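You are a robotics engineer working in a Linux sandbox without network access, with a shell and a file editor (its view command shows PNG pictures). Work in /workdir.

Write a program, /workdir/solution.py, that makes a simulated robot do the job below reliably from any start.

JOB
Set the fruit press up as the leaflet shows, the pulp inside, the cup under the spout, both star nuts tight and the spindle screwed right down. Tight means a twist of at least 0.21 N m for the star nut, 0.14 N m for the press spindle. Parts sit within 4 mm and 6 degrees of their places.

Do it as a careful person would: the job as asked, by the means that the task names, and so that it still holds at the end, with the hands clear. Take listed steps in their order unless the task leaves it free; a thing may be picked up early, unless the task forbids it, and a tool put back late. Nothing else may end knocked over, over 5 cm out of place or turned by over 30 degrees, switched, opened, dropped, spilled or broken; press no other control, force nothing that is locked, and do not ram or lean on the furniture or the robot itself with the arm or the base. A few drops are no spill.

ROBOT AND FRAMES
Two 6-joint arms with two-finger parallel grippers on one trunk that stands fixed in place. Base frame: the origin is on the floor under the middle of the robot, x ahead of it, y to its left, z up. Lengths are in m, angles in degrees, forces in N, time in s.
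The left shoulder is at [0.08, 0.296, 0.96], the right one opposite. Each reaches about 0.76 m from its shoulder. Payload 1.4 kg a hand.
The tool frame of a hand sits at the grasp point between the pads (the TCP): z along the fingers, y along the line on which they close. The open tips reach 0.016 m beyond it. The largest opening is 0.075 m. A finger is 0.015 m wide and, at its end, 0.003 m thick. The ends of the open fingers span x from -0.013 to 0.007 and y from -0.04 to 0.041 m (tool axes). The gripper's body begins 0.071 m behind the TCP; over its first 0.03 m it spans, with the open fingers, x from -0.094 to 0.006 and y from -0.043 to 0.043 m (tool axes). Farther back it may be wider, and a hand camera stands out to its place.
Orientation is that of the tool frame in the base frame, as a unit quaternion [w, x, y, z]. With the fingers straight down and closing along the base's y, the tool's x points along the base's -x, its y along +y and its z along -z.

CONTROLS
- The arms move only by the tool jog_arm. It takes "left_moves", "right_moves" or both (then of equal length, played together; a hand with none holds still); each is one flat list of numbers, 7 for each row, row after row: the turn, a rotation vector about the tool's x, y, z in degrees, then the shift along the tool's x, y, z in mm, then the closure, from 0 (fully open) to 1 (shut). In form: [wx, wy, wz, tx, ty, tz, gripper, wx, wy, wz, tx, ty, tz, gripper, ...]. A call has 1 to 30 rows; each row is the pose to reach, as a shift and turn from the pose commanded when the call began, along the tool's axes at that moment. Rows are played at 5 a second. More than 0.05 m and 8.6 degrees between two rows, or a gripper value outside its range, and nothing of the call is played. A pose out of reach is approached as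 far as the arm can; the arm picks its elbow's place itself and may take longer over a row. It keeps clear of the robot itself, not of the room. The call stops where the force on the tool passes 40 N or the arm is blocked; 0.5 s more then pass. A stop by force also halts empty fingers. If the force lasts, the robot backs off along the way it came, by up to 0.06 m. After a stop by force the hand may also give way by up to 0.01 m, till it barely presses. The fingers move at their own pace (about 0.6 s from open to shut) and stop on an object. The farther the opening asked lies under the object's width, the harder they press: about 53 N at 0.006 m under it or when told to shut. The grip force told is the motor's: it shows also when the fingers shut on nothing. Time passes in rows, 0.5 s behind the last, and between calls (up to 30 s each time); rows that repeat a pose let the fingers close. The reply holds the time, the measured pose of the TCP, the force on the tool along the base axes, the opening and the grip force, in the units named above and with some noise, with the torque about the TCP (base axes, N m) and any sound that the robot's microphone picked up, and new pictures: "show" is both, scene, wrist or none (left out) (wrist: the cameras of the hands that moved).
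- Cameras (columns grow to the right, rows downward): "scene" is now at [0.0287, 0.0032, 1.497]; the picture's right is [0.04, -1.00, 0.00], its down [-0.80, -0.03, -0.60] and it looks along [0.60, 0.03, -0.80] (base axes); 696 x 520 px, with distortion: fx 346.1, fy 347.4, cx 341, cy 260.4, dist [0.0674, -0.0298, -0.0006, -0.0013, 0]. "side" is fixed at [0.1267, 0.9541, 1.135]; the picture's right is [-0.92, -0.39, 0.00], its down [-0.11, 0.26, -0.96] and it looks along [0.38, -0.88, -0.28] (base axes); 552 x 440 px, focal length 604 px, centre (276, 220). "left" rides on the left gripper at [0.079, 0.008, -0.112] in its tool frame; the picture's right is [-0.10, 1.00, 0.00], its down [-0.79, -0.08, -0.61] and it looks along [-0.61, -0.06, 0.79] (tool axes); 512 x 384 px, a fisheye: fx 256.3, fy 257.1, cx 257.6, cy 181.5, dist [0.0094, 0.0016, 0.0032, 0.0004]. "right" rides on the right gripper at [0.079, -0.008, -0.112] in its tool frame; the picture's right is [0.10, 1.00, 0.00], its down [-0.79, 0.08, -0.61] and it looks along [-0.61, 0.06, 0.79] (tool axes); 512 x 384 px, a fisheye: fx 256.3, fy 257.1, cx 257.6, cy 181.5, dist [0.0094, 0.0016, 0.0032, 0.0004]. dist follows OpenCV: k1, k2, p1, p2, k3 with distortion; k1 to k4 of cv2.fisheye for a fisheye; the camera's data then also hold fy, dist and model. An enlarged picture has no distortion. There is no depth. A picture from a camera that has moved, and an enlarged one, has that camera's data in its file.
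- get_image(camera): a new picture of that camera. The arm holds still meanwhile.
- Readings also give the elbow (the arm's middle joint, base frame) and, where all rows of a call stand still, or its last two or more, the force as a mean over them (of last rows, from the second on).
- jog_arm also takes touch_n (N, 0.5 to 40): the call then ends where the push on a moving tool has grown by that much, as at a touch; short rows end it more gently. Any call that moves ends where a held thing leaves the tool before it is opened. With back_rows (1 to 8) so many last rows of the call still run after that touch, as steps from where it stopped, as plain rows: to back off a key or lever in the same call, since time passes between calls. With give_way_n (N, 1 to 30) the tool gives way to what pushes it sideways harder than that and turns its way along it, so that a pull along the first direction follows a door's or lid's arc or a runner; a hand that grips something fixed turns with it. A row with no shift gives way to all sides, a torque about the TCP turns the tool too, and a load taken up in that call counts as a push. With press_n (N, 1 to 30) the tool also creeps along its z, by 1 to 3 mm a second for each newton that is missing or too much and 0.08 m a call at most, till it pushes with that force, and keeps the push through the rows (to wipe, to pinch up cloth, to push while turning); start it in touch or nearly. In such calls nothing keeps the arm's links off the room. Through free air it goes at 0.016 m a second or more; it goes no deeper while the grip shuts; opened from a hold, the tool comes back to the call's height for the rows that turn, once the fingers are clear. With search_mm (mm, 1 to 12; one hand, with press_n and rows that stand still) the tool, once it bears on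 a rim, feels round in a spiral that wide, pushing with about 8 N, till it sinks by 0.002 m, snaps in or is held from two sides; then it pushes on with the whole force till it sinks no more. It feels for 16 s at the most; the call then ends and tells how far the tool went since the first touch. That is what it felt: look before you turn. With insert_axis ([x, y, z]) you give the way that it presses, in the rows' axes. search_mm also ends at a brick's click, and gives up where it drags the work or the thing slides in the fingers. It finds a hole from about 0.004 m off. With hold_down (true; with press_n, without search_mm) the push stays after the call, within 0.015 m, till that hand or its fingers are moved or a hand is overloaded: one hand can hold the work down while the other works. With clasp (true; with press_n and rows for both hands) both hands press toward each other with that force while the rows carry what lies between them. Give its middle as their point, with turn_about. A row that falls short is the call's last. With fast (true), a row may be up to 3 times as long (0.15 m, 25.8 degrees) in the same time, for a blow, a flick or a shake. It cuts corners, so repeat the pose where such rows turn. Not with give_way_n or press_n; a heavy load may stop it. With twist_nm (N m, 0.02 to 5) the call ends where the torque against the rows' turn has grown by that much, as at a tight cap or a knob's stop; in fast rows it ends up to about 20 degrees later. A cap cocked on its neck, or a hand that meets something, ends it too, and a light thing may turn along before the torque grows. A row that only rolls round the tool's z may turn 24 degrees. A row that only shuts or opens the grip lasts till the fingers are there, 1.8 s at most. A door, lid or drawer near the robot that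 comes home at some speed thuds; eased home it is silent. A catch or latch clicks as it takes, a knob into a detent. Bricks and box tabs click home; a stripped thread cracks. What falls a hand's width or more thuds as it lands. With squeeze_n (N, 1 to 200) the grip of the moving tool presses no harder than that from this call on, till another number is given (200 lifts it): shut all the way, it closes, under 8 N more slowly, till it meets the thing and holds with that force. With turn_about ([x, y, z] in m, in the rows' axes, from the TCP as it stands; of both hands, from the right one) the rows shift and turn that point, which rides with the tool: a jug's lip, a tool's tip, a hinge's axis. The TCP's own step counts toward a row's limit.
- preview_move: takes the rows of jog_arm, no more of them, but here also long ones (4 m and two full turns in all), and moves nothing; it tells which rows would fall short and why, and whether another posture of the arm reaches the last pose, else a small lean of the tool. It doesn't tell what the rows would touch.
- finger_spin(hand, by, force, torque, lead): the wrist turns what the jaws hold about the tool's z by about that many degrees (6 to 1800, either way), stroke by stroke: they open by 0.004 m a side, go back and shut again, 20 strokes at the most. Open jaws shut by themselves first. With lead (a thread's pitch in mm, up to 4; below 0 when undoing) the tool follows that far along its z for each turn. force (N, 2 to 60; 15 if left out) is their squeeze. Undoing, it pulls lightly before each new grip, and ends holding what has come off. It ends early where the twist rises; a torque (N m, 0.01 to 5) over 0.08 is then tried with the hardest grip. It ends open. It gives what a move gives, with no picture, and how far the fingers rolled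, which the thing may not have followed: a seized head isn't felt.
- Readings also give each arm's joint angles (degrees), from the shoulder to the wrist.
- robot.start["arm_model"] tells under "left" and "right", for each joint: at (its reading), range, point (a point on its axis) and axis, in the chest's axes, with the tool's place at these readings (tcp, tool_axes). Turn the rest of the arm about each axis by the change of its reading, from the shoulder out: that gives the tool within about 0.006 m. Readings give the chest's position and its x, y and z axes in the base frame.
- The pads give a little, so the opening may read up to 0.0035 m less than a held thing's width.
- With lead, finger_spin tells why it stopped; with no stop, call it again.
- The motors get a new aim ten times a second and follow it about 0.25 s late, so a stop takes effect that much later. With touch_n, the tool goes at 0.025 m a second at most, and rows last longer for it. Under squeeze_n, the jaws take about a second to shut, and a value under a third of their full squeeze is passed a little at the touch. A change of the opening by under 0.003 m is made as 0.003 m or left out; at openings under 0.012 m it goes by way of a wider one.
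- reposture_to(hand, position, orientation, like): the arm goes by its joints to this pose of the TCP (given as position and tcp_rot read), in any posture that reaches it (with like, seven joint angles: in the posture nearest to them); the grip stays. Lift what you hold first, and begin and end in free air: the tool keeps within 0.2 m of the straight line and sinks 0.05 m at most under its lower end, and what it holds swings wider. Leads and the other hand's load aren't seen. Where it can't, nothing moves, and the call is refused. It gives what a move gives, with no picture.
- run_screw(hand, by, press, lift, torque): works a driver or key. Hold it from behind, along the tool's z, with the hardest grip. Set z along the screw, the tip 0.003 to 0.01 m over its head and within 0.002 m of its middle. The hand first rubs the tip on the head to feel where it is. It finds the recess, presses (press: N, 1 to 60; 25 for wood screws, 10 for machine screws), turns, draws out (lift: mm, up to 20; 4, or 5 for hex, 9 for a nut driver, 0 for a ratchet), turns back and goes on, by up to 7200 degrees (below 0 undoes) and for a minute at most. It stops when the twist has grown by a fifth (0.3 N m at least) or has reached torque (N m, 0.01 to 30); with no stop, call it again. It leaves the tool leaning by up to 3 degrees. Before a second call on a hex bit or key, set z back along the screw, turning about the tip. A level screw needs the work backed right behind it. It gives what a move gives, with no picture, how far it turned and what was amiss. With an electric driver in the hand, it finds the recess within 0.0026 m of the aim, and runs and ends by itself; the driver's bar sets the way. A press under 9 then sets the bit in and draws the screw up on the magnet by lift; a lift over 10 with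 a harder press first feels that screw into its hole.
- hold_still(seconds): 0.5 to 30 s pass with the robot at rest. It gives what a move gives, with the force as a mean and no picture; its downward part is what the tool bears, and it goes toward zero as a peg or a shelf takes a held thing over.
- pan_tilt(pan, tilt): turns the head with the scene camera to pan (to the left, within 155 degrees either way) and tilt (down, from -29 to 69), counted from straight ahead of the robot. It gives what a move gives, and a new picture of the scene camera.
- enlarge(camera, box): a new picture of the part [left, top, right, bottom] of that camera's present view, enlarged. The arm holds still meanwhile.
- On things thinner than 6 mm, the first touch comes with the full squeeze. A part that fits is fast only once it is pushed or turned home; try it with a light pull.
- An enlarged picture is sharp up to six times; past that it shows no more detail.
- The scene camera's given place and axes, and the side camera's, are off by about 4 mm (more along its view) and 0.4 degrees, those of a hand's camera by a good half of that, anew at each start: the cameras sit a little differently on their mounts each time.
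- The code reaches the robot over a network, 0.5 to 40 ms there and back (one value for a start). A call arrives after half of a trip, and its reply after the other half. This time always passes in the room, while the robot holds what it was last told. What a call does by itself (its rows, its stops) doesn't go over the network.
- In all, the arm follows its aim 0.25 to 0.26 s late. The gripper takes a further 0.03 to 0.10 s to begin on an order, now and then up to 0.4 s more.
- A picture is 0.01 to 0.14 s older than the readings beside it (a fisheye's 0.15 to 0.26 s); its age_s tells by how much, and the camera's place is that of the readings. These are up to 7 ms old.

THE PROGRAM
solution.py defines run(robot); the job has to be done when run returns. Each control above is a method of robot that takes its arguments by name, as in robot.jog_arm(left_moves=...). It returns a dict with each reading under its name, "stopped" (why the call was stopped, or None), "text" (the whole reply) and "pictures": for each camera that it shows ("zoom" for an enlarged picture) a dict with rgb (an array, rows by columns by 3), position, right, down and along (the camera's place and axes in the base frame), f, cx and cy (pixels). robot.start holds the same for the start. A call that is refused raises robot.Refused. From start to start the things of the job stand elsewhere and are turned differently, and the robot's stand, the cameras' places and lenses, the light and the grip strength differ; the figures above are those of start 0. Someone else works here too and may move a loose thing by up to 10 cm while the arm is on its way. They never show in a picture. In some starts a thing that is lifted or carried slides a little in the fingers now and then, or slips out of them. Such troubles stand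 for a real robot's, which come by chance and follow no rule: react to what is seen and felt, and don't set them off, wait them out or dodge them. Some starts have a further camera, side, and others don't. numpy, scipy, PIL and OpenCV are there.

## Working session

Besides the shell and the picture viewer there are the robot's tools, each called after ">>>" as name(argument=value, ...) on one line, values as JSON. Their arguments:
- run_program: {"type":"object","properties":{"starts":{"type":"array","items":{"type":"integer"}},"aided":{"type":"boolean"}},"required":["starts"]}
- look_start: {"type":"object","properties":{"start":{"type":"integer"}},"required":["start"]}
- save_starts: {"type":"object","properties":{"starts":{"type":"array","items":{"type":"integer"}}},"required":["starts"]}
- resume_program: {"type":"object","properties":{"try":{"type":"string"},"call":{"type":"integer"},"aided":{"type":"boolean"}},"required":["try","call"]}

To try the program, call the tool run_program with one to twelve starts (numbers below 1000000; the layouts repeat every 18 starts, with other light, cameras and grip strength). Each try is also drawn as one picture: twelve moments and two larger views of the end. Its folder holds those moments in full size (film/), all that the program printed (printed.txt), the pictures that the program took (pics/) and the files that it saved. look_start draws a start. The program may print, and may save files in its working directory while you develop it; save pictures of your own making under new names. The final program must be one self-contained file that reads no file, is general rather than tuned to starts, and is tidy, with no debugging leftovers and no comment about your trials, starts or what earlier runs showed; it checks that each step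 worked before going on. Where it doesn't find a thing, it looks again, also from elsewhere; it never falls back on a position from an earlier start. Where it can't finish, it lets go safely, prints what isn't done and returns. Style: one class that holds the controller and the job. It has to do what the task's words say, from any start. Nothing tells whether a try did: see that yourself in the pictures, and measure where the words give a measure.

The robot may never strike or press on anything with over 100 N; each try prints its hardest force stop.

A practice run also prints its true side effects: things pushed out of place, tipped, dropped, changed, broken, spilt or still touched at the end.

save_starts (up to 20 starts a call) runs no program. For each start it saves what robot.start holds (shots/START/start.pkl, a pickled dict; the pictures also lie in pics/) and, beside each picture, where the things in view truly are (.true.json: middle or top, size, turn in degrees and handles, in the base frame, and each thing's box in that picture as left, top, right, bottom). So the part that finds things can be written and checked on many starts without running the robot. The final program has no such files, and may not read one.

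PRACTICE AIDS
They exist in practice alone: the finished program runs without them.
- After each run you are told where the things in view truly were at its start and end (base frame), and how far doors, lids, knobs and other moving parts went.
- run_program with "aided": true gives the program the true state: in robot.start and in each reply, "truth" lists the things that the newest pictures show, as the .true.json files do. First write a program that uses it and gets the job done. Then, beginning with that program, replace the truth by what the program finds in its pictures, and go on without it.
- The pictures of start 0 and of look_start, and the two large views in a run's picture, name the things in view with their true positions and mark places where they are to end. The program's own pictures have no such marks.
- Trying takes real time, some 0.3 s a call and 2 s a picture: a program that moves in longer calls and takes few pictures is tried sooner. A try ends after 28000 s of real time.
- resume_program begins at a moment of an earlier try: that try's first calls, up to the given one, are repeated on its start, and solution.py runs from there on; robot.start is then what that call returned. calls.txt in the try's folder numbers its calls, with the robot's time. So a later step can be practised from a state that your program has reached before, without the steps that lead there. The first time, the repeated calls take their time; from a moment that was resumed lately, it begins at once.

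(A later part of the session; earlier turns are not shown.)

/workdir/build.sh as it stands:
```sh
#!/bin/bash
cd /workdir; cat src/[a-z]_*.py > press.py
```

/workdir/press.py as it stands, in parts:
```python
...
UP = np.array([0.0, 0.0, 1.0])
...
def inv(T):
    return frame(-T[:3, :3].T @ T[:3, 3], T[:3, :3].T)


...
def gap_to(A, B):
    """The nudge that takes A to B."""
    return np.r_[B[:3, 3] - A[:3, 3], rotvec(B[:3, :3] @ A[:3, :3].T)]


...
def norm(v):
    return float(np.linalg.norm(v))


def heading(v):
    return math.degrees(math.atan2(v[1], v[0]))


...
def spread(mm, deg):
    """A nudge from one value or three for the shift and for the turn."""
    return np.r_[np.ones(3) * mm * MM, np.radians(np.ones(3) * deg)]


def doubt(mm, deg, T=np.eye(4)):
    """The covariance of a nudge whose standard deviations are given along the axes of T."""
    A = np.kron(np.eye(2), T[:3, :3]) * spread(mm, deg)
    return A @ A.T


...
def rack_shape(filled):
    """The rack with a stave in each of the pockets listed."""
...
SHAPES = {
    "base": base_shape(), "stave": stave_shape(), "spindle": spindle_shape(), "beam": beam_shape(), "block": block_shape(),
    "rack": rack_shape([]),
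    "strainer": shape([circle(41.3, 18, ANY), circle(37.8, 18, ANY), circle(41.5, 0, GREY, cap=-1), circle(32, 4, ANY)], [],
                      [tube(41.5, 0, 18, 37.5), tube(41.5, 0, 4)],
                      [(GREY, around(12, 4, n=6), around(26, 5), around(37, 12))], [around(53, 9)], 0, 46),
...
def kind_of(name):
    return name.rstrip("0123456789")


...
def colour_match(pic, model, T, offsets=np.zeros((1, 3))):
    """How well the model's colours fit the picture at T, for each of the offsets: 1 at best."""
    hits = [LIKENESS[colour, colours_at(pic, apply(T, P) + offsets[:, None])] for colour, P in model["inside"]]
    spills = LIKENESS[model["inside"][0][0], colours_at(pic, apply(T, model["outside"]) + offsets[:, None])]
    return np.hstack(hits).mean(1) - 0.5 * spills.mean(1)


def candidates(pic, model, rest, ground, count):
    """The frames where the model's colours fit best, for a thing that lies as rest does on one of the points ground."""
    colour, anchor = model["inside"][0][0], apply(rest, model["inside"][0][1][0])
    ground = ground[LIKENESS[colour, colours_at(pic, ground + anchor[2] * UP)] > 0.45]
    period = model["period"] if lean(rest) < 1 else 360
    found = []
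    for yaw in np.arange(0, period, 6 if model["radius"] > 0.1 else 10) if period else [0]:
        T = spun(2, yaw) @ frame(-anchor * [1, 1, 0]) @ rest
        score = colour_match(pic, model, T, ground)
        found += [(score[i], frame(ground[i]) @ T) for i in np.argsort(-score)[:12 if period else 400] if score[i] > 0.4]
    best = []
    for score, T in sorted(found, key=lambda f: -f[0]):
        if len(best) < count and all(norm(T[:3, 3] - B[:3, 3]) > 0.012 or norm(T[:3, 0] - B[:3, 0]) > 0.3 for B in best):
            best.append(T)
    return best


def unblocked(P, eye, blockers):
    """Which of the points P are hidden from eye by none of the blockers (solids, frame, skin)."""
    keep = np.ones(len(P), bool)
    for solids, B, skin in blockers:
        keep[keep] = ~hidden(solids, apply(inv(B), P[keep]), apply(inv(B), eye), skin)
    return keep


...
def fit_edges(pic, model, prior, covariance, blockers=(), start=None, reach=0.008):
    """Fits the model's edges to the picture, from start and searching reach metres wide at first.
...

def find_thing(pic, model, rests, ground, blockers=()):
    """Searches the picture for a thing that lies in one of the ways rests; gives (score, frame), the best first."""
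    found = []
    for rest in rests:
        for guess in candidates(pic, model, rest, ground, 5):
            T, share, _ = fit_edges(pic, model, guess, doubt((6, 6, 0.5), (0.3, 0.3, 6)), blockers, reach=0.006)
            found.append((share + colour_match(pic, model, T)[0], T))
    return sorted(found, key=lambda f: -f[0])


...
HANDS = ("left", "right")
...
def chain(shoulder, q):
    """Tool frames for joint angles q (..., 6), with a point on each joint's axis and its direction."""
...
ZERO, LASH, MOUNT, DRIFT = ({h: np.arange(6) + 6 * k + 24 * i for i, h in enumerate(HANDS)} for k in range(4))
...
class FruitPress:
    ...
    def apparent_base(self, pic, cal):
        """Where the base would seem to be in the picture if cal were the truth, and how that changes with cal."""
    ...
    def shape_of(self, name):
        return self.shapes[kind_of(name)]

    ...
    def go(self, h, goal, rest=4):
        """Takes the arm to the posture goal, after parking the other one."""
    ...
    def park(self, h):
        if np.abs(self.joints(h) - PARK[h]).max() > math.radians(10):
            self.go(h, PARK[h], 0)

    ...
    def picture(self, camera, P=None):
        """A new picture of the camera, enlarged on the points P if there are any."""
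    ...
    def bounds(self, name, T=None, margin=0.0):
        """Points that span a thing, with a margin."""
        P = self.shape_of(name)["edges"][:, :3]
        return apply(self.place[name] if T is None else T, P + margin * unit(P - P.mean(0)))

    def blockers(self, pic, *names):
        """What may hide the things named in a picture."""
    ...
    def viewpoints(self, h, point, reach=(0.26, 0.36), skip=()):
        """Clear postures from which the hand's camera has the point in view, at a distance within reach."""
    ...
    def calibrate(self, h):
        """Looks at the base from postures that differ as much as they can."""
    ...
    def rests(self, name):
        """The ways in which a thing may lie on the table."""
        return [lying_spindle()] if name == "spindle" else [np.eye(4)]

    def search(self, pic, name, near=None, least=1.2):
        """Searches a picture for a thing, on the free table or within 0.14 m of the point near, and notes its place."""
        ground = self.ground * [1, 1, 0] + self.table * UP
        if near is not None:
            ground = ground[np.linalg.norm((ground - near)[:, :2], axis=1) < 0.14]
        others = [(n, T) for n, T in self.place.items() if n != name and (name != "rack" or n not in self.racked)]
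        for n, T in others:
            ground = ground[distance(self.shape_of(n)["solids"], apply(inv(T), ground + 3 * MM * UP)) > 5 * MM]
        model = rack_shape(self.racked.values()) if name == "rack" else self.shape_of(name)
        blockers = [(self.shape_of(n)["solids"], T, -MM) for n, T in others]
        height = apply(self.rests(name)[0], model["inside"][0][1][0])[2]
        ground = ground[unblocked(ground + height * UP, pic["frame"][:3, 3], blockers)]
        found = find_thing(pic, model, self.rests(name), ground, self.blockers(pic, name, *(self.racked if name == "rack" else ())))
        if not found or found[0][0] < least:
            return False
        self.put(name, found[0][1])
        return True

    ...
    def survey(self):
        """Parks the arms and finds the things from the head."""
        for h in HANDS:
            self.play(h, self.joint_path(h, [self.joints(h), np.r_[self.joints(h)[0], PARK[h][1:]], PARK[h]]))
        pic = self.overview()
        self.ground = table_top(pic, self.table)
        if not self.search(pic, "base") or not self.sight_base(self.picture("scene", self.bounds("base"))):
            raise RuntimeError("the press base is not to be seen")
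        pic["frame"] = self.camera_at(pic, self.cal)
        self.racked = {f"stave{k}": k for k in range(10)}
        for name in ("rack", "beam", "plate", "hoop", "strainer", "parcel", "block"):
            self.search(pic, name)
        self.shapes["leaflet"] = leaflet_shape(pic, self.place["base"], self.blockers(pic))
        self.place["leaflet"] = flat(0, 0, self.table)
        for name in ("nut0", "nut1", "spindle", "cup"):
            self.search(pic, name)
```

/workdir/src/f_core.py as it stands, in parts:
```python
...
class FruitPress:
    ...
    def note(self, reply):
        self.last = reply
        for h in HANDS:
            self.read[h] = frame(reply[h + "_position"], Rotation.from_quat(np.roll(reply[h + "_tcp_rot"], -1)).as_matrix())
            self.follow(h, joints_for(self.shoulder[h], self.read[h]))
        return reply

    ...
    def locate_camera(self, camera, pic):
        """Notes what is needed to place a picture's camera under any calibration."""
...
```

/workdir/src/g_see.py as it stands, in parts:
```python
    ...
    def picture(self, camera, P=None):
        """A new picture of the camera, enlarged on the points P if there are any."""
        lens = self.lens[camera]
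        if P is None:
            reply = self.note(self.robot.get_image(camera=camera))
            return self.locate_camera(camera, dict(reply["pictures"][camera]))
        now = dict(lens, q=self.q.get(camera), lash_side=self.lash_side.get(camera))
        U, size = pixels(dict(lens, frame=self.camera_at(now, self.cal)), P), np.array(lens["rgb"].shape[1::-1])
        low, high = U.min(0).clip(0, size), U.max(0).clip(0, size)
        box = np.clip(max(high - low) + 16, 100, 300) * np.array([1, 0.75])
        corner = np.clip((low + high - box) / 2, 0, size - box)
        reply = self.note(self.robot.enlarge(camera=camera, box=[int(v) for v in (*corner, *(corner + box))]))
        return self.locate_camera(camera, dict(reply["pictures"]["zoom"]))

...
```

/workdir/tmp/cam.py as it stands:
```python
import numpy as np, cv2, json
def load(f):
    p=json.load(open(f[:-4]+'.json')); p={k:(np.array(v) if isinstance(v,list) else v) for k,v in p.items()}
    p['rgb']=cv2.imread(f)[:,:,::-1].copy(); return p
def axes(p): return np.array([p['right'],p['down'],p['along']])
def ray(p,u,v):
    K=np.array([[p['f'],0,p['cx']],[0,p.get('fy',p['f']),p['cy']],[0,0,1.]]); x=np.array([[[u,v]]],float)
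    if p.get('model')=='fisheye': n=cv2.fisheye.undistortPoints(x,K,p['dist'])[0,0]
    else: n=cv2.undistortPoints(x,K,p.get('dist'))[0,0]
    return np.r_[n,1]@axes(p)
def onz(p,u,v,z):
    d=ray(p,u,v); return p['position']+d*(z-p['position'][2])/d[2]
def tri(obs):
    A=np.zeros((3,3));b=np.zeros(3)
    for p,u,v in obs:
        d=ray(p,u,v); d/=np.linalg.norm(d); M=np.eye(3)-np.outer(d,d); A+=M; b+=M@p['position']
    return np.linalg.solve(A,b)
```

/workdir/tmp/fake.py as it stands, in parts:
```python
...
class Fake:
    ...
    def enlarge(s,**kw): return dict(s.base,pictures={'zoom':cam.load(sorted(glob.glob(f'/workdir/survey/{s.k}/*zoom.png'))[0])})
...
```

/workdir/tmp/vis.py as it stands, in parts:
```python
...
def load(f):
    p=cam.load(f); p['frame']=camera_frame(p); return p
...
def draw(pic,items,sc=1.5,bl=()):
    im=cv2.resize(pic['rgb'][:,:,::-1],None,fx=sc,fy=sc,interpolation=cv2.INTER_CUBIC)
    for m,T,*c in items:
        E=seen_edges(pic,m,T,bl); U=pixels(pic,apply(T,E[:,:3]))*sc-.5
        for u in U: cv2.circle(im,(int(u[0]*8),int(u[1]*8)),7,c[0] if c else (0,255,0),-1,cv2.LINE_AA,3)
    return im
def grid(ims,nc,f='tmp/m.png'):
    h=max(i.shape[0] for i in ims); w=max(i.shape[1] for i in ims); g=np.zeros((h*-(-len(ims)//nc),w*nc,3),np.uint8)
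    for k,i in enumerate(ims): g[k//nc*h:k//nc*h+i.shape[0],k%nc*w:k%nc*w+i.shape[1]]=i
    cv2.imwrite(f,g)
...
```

View /workdir/tmp/m.png

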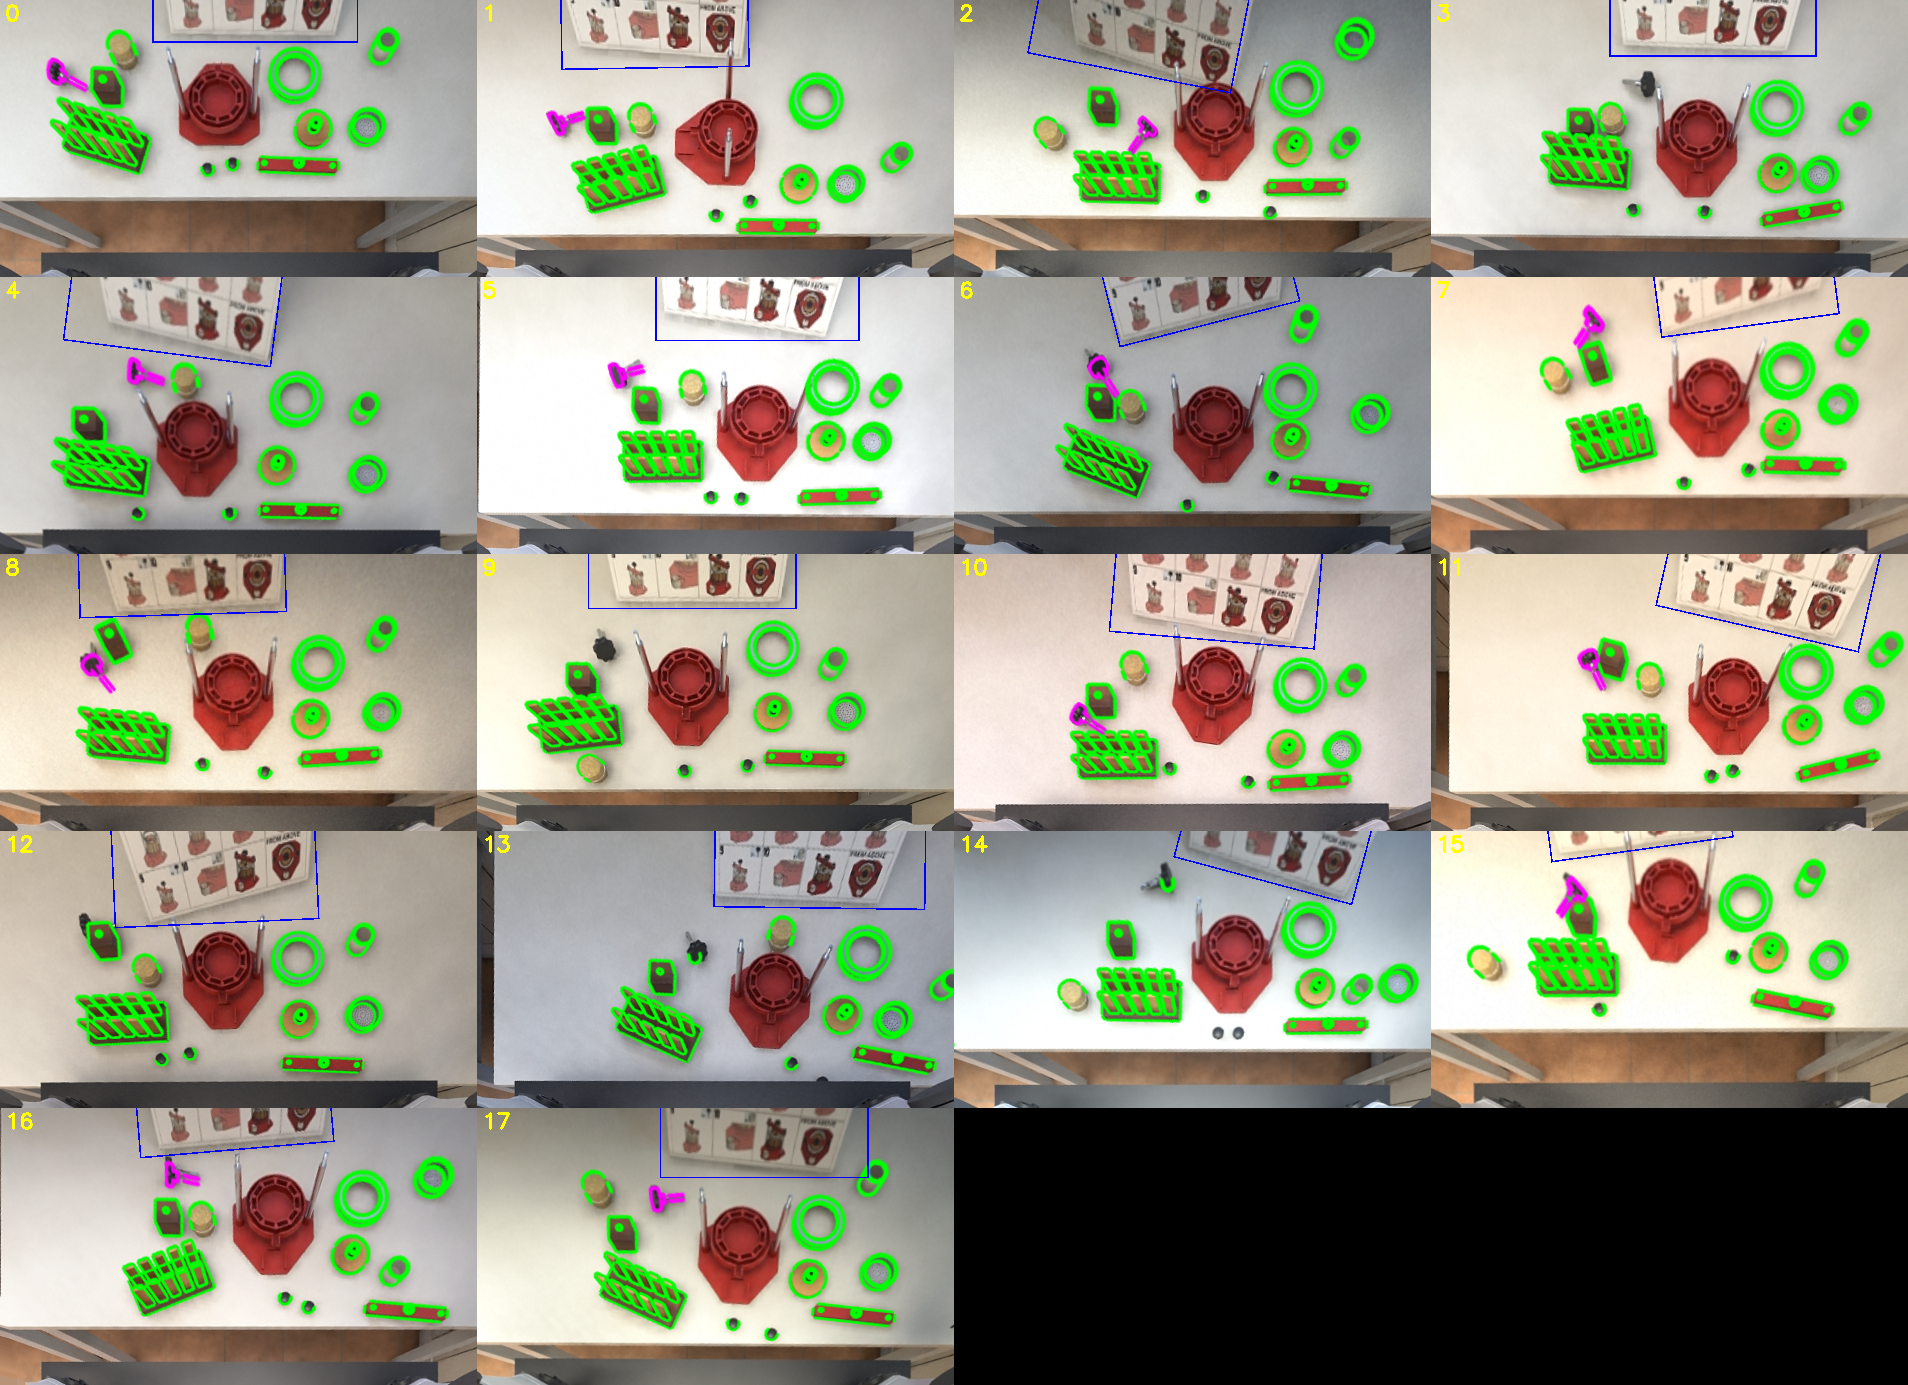

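```bash
cd /workdir; python3 - <<'E'
s=open('/workdir/src/g_see.py').read()
old=s[s.index('        others = [(n, T) for n, T in self.place.items() if n != name and (name'):s.index('        if not found or found[0][0] < least:')]
new='''        model = rack_shape(self.racked.values()) if name == "rack" else self.shape_of(name)
        parts = (name, *(self.racked if name == "rack" else ()))
        others = [(self.shape_of(n)["solids"], T, 0.0) for n, T in self.place.items() if n not in parts]
        found = find_thing(pic, model, self.rests(name), ground, others, self.blockers(pic, *parts))
'''
s=s.replace(old,new)
s=s.replace('''"parcel", "block"):''','''"parcel", "block", "cup"):''').replace('''"spindle", "cup"):''','''"spindle"):''')
open('/workdir/src/g_see.py','w').write(s)
s=open('/workdir/src/d_pictures.py').read()
s=s.replace('def candidates(pic, model, rest, ground, count):','def candidates(pic, model, rest, ground, others, count=5):')
s=s.replace('''> 0.45]
''','''> 0.45]
    ground = ground[unblocked(ground + anchor[2] * UP, pic["frame"][:3, 3], others)]
''')
s=s.replace('def find_thing(pic, model, rests, ground, blockers=()):','def find_thing(pic, model, rests, ground, others, blockers):').replace('candidates(pic, model, rest, ground, 5)','candidates(pic, model, rest, ground, others)')
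open('/workdir/src/d_pictures.py','w').write(s)
E
./build.sh
cat > dev.py <<'E'
import os
os.environ['OPENBLAS_NUM_THREADS']='1'
import sys,pickle,time,faulthandler,traceback; sys.path.insert(0,'/workdir')
import press
from press import *
cv2.setNumThreads(1)
np.set_printoptions(suppress=True,linewidth=200,precision=2)
D=np.degrees; RAD=np.radians; U1=spread(1,1)
def watchdog(sec): faulthandler.dump_traceback_later(sec,exit=True,file=open('watchdog.txt','w'))
def slim(p): return {k:v for k,v in p.items() if not isinstance(k,tuple) and k!='colours'}
class Counting:
    def __init__(s,robot,n=0): s._r=robot; s.start=robot.start; s.Refused=robot.Refused; s.n=n
    def __getattr__(s,k):
        f=getattr(s._r,k)
        def g(**kw):
            s.n+=1; return f(**kw)
        return g
E
cat > solution.py <<'E'
import sys; sys.path.insert(0,'/workdir')
from dev import *
class J(FruitPress):
    def sight_base(s,pic,least=.5):
        e,_=s.apparent_base(pic,s.cal); f0=pic['frame']; ok=super().sight_base(pic,least); h=pic['camera']
        print(h,ok,'moved',gap_to(inv(f0)@e,inv(pic['frame'])@s.place['base'])/U1,file=LOG); return ok
def run(robot):
    global LOG; LOG=open('log.txt','w',buffering=1); watchdog(900); t=time.process_time()
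    j=J(Counting(robot)); j.survey(); out=[]
    for h in HANDS:
        j.calibrate(h)
        print(h,'zero',D(j.cal[ZERO[h]]),'+-',D(np.sqrt(np.diag(j.cal_doubt))[ZERO[h]]),'lash',D(j.cal[LASH[h]]),'mount',j.cal[MOUNT[h]]/U1,np.sqrt(np.diag(j.cal_doubt))[MOUNT[h]]/U1,'base',j.place['base'][:3,3]*1e3,heading(j.place['base'][:3,0]),'cpu',time.process_time()-t,j.robot.n)
        for n in (('rack','block','spindle','parcel','nut0') if h=='left' else ('cup','plate','beam','hoop','strainer')):
            if n not in j.place: continue
            P=j.bounds(n,margin=.012); c=P.mean(0); Q=j.viewpoints(h,c,(.25,.3) if n in('rack','beam') else (.17,.24),skip=(n,*j.racked) if n=='rack' else (n,)); V=[]
            for k in range(min(len(Q),4 if n in('spindle','nut0') else 3)):
                e=chain(j.shoulder[h],Q)[0]@np.r_[j.camera_place[h],1]
                i=np.argmin(e[:,2]) if not V else np.argmax(np.min([np.linalg.norm(e-e[v],axis=1) for v in V],0)); V.append(i)
                j.go(h,Q[i],5); out.append((n,slim(j.picture(h,P)),j.place[n],j.blockers(dict(camera=h),n,*j.racked) if n=='rack' else j.blockers(dict(camera=h),n)))
        print('lag',D(j.lag[h]).T)
    j.park('right'); pickle.dump((out,j.place),open('views.pkl','wb')); print('cpu',time.process_time()-t,j.robot.n)
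E
```

```text
(no output)
```

>>> run_program(starts=[0,4])

```text
start 0: the program crashed; ended at 12 s after 4 calls; force stops 0; side effects: none; picture: runs/011_start0/film.png
truly, at the start (base frame, m): press base middle [0.566, 0.052, 0.838], turned 90.0 degrees; oak stave middle [0.458, 0.413, 0.791], turned -107.0 degrees; oak stave middle [0.447, 0.378, 0.791], turned -107.0 degrees; oak stave middle [0.436, 0.344, 0.791], turned -107.0 degrees; oak stave middle [0.426, 0.31, 0.791], turned -107.0 degrees; oak stave middle [0.415, 0.275, 0.791], turned -107.0 degrees; oak stave middle [0.507, 0.397, 0.791], turned -107.0 degrees; oak stave middle [0.497, 0.363, 0.791], turned -107.0 degrees; oak stave middle [0.486, 0.329, 0.791], turned -107.0 degrees; oak stave middle [0.475, 0.294, 0.791], turned -107.0 degrees; oak stave middle [0.464, 0.26, 0.791], turned -107.0 degrees; strainer dish middle [0.505, -0.325, 0.749], turned 101.0 degrees; apple pulp parcel middle [0.682, 0.289, 0.767], turned -139.0 degrees; top hoop middle [0.636, -0.141, 0.748], turned -93.0 degrees; pressing plate middle [0.498, -0.188, 0.757], turned 93.0 degrees; cross beam middle [0.406, -0.149, 0.752], turned -92.0 degrees
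truly, at the end (base frame, m): press base middle [0.566, 0.052, 0.838], turned 90.0 degrees; oak stave middle [0.458, 0.413, 0.791], turned -107.0 degrees; oak stave middle [0.447, 0.378, 0.791], turned -107.0 degrees; oak stave middle [0.436, 0.344, 0.791], turned -107.0 degrees; oak stave middle [0.426, 0.31, 0.791], turned -107.0 degrees; oak stave middle [0.415, 0.275, 0.791], turned -107.0 degrees; oak stave middle [0.507, 0.397, 0.791], turned -107.0 degrees; oak stave middle [0.497, 0.363, 0.791], turned -107.0 degrees; oak stave middle [0.486, 0.329, 0.791], turned -107.0 degrees; oak stave middle [0.475, 0.294, 0.791], turned -107.0 degrees; oak stave middle [0.464, 0.26, 0.791], turned -107.0 degrees; strainer dish middle [0.505, -0.325, 0.749], turned 101.0 degrees; apple pulp parcel middle [0.682, 0.289, 0.767], turned -139.0 degrees; top hoop middle [0.636, -0.141, 0.748], turned -93.0 degrees; pressing plate middle [0.498, -0.188, 0.757], turned 93.0 degrees; cross beam middle [0.406, -0.149, 0.752], turned -92.0 degrees
Traceback (most recent call last):
  File "solution.py", line 9, in run
    j=J(Counting(robot)); j.survey(); out=[]
                          ~~~~~~~~^^
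  File "/workdir/press.py", line 1094, in survey
    if not self.search(pic, "base") or not self.sight_base(self.picture("scene", self.bounds("base"))):
                                                           ~~~~~~~~~~~~^^^^^^^^^^^^^^^^^^^^^^^^^^^^^^
  File "/workdir/press.py", line 1006, in picture
    reply = self.note(self.robot.enlarge(camera=camera, box=[int(v) for v in (*corner, *(corner + box))]))
  File "/workdir/press.py", line 723, in note
    self.read[h] = frame(reply[h + "_position"], Rotation.from_quat(np.roll(reply[h + "_tcp_rot"], -1)).as_matrix())
                         ~~~~~^^^^^^^^^^^^^^^^^
KeyError: 'left_position'

start 4: the program crashed; ended at 12 s after 4 calls; force stops 0; side effects: none; picture: runs/011_start4/film.png
truly, at the start (base frame, m): press base middle [0.378, 0.113, 0.838], turned -91.0 degrees; oak stave middle [0.314, 0.413, 0.791], turned -97.0 degrees; oak stave middle [0.309, 0.377, 0.791], turned -97.0 degrees; oak stave middle [0.305, 0.341, 0.791], turned -97.0 degrees; oak stave middle [0.301, 0.306, 0.791], turned -97.0 degrees; oak stave middle [0.296, 0.27, 0.791], turned -97.0 degrees; oak stave middle [0.365, 0.406, 0.791], turned -97.0 degrees; oak stave middle [0.361, 0.371, 0.791], turned -97.0 degrees; oak stave middle [0.357, 0.335, 0.791], turned -97.0 degrees; oak stave middle [0.352, 0.299, 0.791], turned -97.0 degrees; oak stave middle [0.348, 0.264, 0.791], turned -97.0 degrees; strainer dish middle [0.33, -0.325, 0.749], turned -179.0 degrees; apple pulp parcel middle [0.552, 0.138, 0.767], turned -56.0 degrees; top hoop middle [0.522, -0.142, 0.748], turned -75.0 degrees; pressing plate middle [0.35, -0.091, 0.757], turned -106.0 degrees; cross beam middle [0.235, -0.151, 0.752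], turned -91.0 degrees
truly, at the end (base frame, m): press base middle [0.378, 0.113, 0.838], turned -91.0 degrees; oak stave middle [0.314, 0.413, 0.791], turned -97.0 degrees; oak stave middle [0.309, 0.377, 0.791], turned -97.0 degrees; oak stave middle [0.305, 0.341, 0.791], turned -97.0 degrees; oak stave middle [0.301, 0.306, 0.791], turned -97.0 degrees; oak stave middle [0.296, 0.27, 0.791], turned -97.0 degrees; oak stave middle [0.365, 0.406, 0.791], turned -97.0 degrees; oak stave middle [0.361, 0.371, 0.791], turned -97.0 degrees; oak stave middle [0.357, 0.335, 0.791], turned -97.0 degrees; oak stave middle [0.352, 0.299, 0.791], turned -97.0 degrees; oak stave middle [0.348, 0.264, 0.791], turned -97.0 degrees; strainer dish middle [0.33, -0.325, 0.749], turned -179.0 degrees; apple pulp parcel middle [0.552, 0.138, 0.767], turned -56.0 degrees; top hoop middle [0.522, -0.142, 0.748], turned -75.0 degrees; pressing plate middle [0.35, -0.091, 0.757], turned -106.0 degrees; cross beam middle [0.235, -0.151, 0.752], turned -91.0 degrees
Traceback (most recent call last):
  File "solution.py", line 9, in run
    j=J(Counting(robot)); j.survey(); out=[]
                          ~~~~~~~~^^
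  File "/workdir/press.py", line 1094, in survey
    if not self.search(pic, "base") or not self.sight_base(self.picture("scene", self.bounds("base"))):
                                                           ~~~~~~~~~~~~^^^^^^^^^^^^^^^^^^^^^^^^^^^^^^
  File "/workdir/press.py", line 1006, in picture
    reply = self.note(self.robot.enlarge(camera=camera, box=[int(v) for v in (*corner, *(corner + box))]))
  File "/workdir/press.py", line 723, in note
    self.read[h] = frame(reply[h + "_position"], Rotation.from_quat(np.roll(reply[h + "_tcp_rot"], -1)).as_matrix())
                         ~~~~~^^^^^^^^^^^^^^^^^
KeyError: 'left_position'
```

```bash
cd /workdir; wc -l src/*; python3 - <<'E'
s=open('/workdir/src/g_see.py').read()
s=s.replace('''        if P is None:
            reply = self.note(self.robot.get_image(camera=camera))
            return self.locate_camera(camera, dict(reply["pictures"][camera]))
''','''        if camera in HANDS and not self.fresh:
            self.note(self.robot.hold_still(seconds=0.5))
        self.fresh = False
        if P is None:
            return self.locate_camera(camera, dict(self.robot.get_image(camera=camera)["pictures"][camera]))
''')
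s=s.replace('''reply = self.note(self.robot.enlarge(camera=camera, box=[int(v) for v in (*corner, *(corner + box))]))''','''reply = self.robot.enlarge(camera=camera, box=[int(v) for v in (*corner, *(corner + box))])''')
open('/workdir/src/g_see.py','w').write(s)
s=open('/workdir/src/f_core.py').read()
s=s.replace("        self.last = reply\n","        self.last, self.fresh = reply, True\n")
open('/workdir/src/f_core.py','w').write(s)
E
./build.sh
```

```text
  107 src/a_frames.py
  141 src/b_shapes.py
  109 src/c_parts.py
  207 src/d_pictures.py
  108 src/e_arm.py
  319 src/f_core.py
  112 src/g_see.py
 1103 total
```

>>> run_program(starts=[0])

```text
start 0: the program ran to its end; ended at 235 s after 90 calls; force stops 0; side effects: none; picture: runs/012_start0/film.png
truly, at the start (base frame, m): press base middle [0.566, 0.052, 0.838], turned 90.0 degrees; oak stave middle [0.458, 0.413, 0.791], turned -107.0 degrees; oak stave middle [0.447, 0.378, 0.791], turned -107.0 degrees; oak stave middle [0.436, 0.344, 0.791], turned -107.0 degrees; oak stave middle [0.426, 0.31, 0.791], turned -107.0 degrees; oak stave middle [0.415, 0.275, 0.791], turned -107.0 degrees; oak stave middle [0.507, 0.397, 0.791], turned -107.0 degrees; oak stave middle [0.497, 0.363, 0.791], turned -107.0 degrees; oak stave middle [0.486, 0.329, 0.791], turned -107.0 degrees; oak stave middle [0.475, 0.294, 0.791], turned -107.0 degrees; oak stave middle [0.464, 0.26, 0.791], turned -107.0 degrees; strainer dish middle [0.505, -0.325, 0.749], turned 101.0 degrees; apple pulp parcel middle [0.682, 0.289, 0.767], turned -139.0 degrees; top hoop middle [0.636, -0.141, 0.748], turned -93.0 degrees; pressing plate middle [0.498, -0.188, 0.757], turned 93.0 degrees; cross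 beam middle [0.406, -0.149, 0.752], turned -92.0 degrees
truly, at the end (base frame, m): press base middle [0.566, 0.052, 0.838], turned 90.0 degrees; oak stave middle [0.458, 0.413, 0.791], turned -107.0 degrees; oak stave middle [0.447, 0.378, 0.791], turned -107.0 degrees; oak stave middle [0.436, 0.344, 0.791], turned -107.0 degrees; oak stave middle [0.426, 0.31, 0.791], turned -107.0 degrees; oak stave middle [0.415, 0.275, 0.791], turned -107.0 degrees; oak stave middle [0.507, 0.397, 0.791], turned -107.0 degrees; oak stave middle [0.497, 0.363, 0.791], turned -107.0 degrees; oak stave middle [0.486, 0.329, 0.791], turned -107.0 degrees; oak stave middle [0.475, 0.294, 0.791], turned -107.0 degrees; oak stave middle [0.464, 0.26, 0.791], turned -107.0 degrees; strainer dish middle [0.505, -0.325, 0.749], turned 101.0 degrees; apple pulp parcel middle [0.682, 0.289, 0.767], turned -139.0 degrees; top hoop middle [0.636, -0.141, 0.748], turned -93.0 degrees; pressing plate middle [0.498, -0.188, 0.757], turned 93.0 degrees; cross beam middle [0.406, -0.149, 0.752], turned -92.0 degrees
left zero [-0.09  0.19  0.04  0.59  1.94  1.38] +- [0.42 0.27 0.27 0.3  0.07 0.34] lash [ 0.15  0.04 -0.01  0.06  0.05  0.03] mount [ 3.06  1.04 -2.13 -0.05  0.03 -0.03] [0.54 0.78 0.91 0.1  0.1  0.29] base [535.08  56.33 739.72] -0.03014946929290586 cpu 5.620432306 18
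lag [[-0.   -0.14 -0.13  0.02  0.11  0.02]
 [ 0.34  1.39  0.83  0.81  0.71  0.52]]
right zero [-1.5   1.45 -1.81  5.15  1.53 -2.11] +- [0.13 0.28 0.29 0.24 0.1  0.34] lash [ 0.22  0.07 -0.12 -0.04  0.08  0.08] mount [-1.23  0.08  2.4   0.04  0.37 -0.  ] [0.91 0.94 1.11 0.14 0.12 0.29] base [530.86  48.46 739.64] -0.8526995360331329 cpu 11.313232765 68
lag [[-0.04 -0.2  -0.01 -0.28  0.12 -0.03]
 [ 0.36  1.35  0.84  0.72  0.9   0.61]]
cpu 13.406954543 90
```

```bash
cd /workdir; cat runs/012_start0/log.txt; cat > tmp/t1.py <<'E'
from vis import *
V,place=pickle.load(open('runs/012_start0/views.pkl','rb')); ims=[]; cur={}
for n,p,T,bl in V:
    m=rack_shape(range(10)) if n=='rack' else SHAPES[kind_of(n)]
    T2,sh,H=fit_edges(p,m,T,doubt((8,8,.7),(.3,.3,5)),bl,reach=.012)
    print(n,round(sh,2),gap_to(T,T2)/spread(1,1),round(colour_match(p,m,T2)[0],2))
    if n in('rack','block','spindle','parcel','nut0','cup'): ims.append(draw(p,[(m,T2)],.72,bl))
grid(ims,5)
E
timeout 300 python3 tmp/t1.py
```

```text
scene True moved [ 0.44 -0.11 -7.46  0.11  0.1   0.01]
left True moved [-11.07  -0.06   5.09  -0.21  -0.68  -2.54]
left True moved [-5.99  1.84  0.68 -0.08 -0.12 -0.57]
left True moved [ 3.43 -1.51 -1.1   0.32  0.06  0.31]
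left True moved [-0.5   2.37  1.74 -0.24 -0.1   0.13]
left True moved [ 0.1   0.82  0.47  0.04 -0.05 -0.05]
left True moved [-1.84  1.69  1.07 -0.05 -0.11 -0.08]
right True moved [ 7.86 25.97 10.25 -4.78 -1.02  0.78]
right True moved [-3.83 -0.91 -0.37 -0.08 -0.24 -0.08]
right True moved [-1.82  4.73  0.42 -0.67  0.04 -0.03]
right True moved [ 0.79  0.91 -1.13 -0.04 -0.12 -0.13]
right True moved [ 0.24  1.46  0.89 -0.1  -0.1   0.06]
right True moved [ 3.34 -1.14 -0.88 -0.04  0.02  0.08]
rack 0.59 [-1.23  6.79 -0.93  0.24 -0.13 -0.56] 0.62
rack 0.55 [-2.66  6.66 -0.4   0.43  0.03  0.17] 0.52
rack 0.59 [-0.81  6.79  0.14  0.03 -0.45  0.23] 0.7
block 0.78 [-8.06 11.01 -0.42  0.09 -0.3   3.35] 0.52
block 0.55 [-3.01  2.49  1.73  0.12 -0.13  5.1 ] 0.76
block 0.63 [-6.86  4.33 -0.42  0.38 -0.22  3.86] 0.56
spindle 0.3 [10.14  0.44  0.25 -0.   -0.    6.09] 0.28
spindle 0.51 [-2.99  9.04  0.3   0.04 -0.01 -1.47] 1.0
spindle 0.4 [-2.93  9.21  0.43  0.    0.   -2.31] 0.58
spindle 0.19 [ 2.24  1.55 -0.11 -0.05  0.01  2.22] 0.5
parcel 0.07 [-7.45  6.09 -0.21  0.01 -0.01  0.  ] 0.19
parcel 0.23 [-1.67  1.77 -0.02 -0.01  0.   -0.  ] 0.26
parcel 0.07 [ 1.83 -0.14  0.    0.    0.    0.  ] 0.29
nut0 0.8 [ 0.86  4.26 -0.13  0.   -0.02 -0.  ] 0.91
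nut0 0.61 [-3.99  4.52 -0.18 -0.01 -0.03  0.  ] 0.71
nut0 0.85 [-0.31  5.03  0.06 -0.   -0.01 -0.  ] 0.61
nut0 0.84 [-0.66  5.28  0.15 -0.    0.01  0.  ] 0.58
beam 0.83 [-8.16 -2.47 -2.81 -0.   -0.14 -0.41] 0.73
beam 0.3 [ 0.38 -2.12 -0.04 -0.12  0.01 -0.21] 0.25
beam 0.88 [-11.01  -5.65   0.63   0.04   0.31  -0.25] 0.62
hoop 0.25 [ 9.27  1.59  0.67 -0.12 -0.28  0.14] 0.08
hoop 0.82 [-6.48 -6.36 -2.76  0.07 -0.26  0.06] 0.56
hoop 0.17 [ 3.88  1.57 -1.16 -0.05  0.29 -0.13] 0.17
strainer 0.1 [-8.77 -2.91 -0.12  0.08  0.1   0.01] 0.72
strainer 0.75 [-10.4   -4.78  -2.58   0.22   0.48   0.24] 0.02
strainer 0.28 [-9.05 -2.68 -0.5   0.05 -0.07  0.01] 0.44
```

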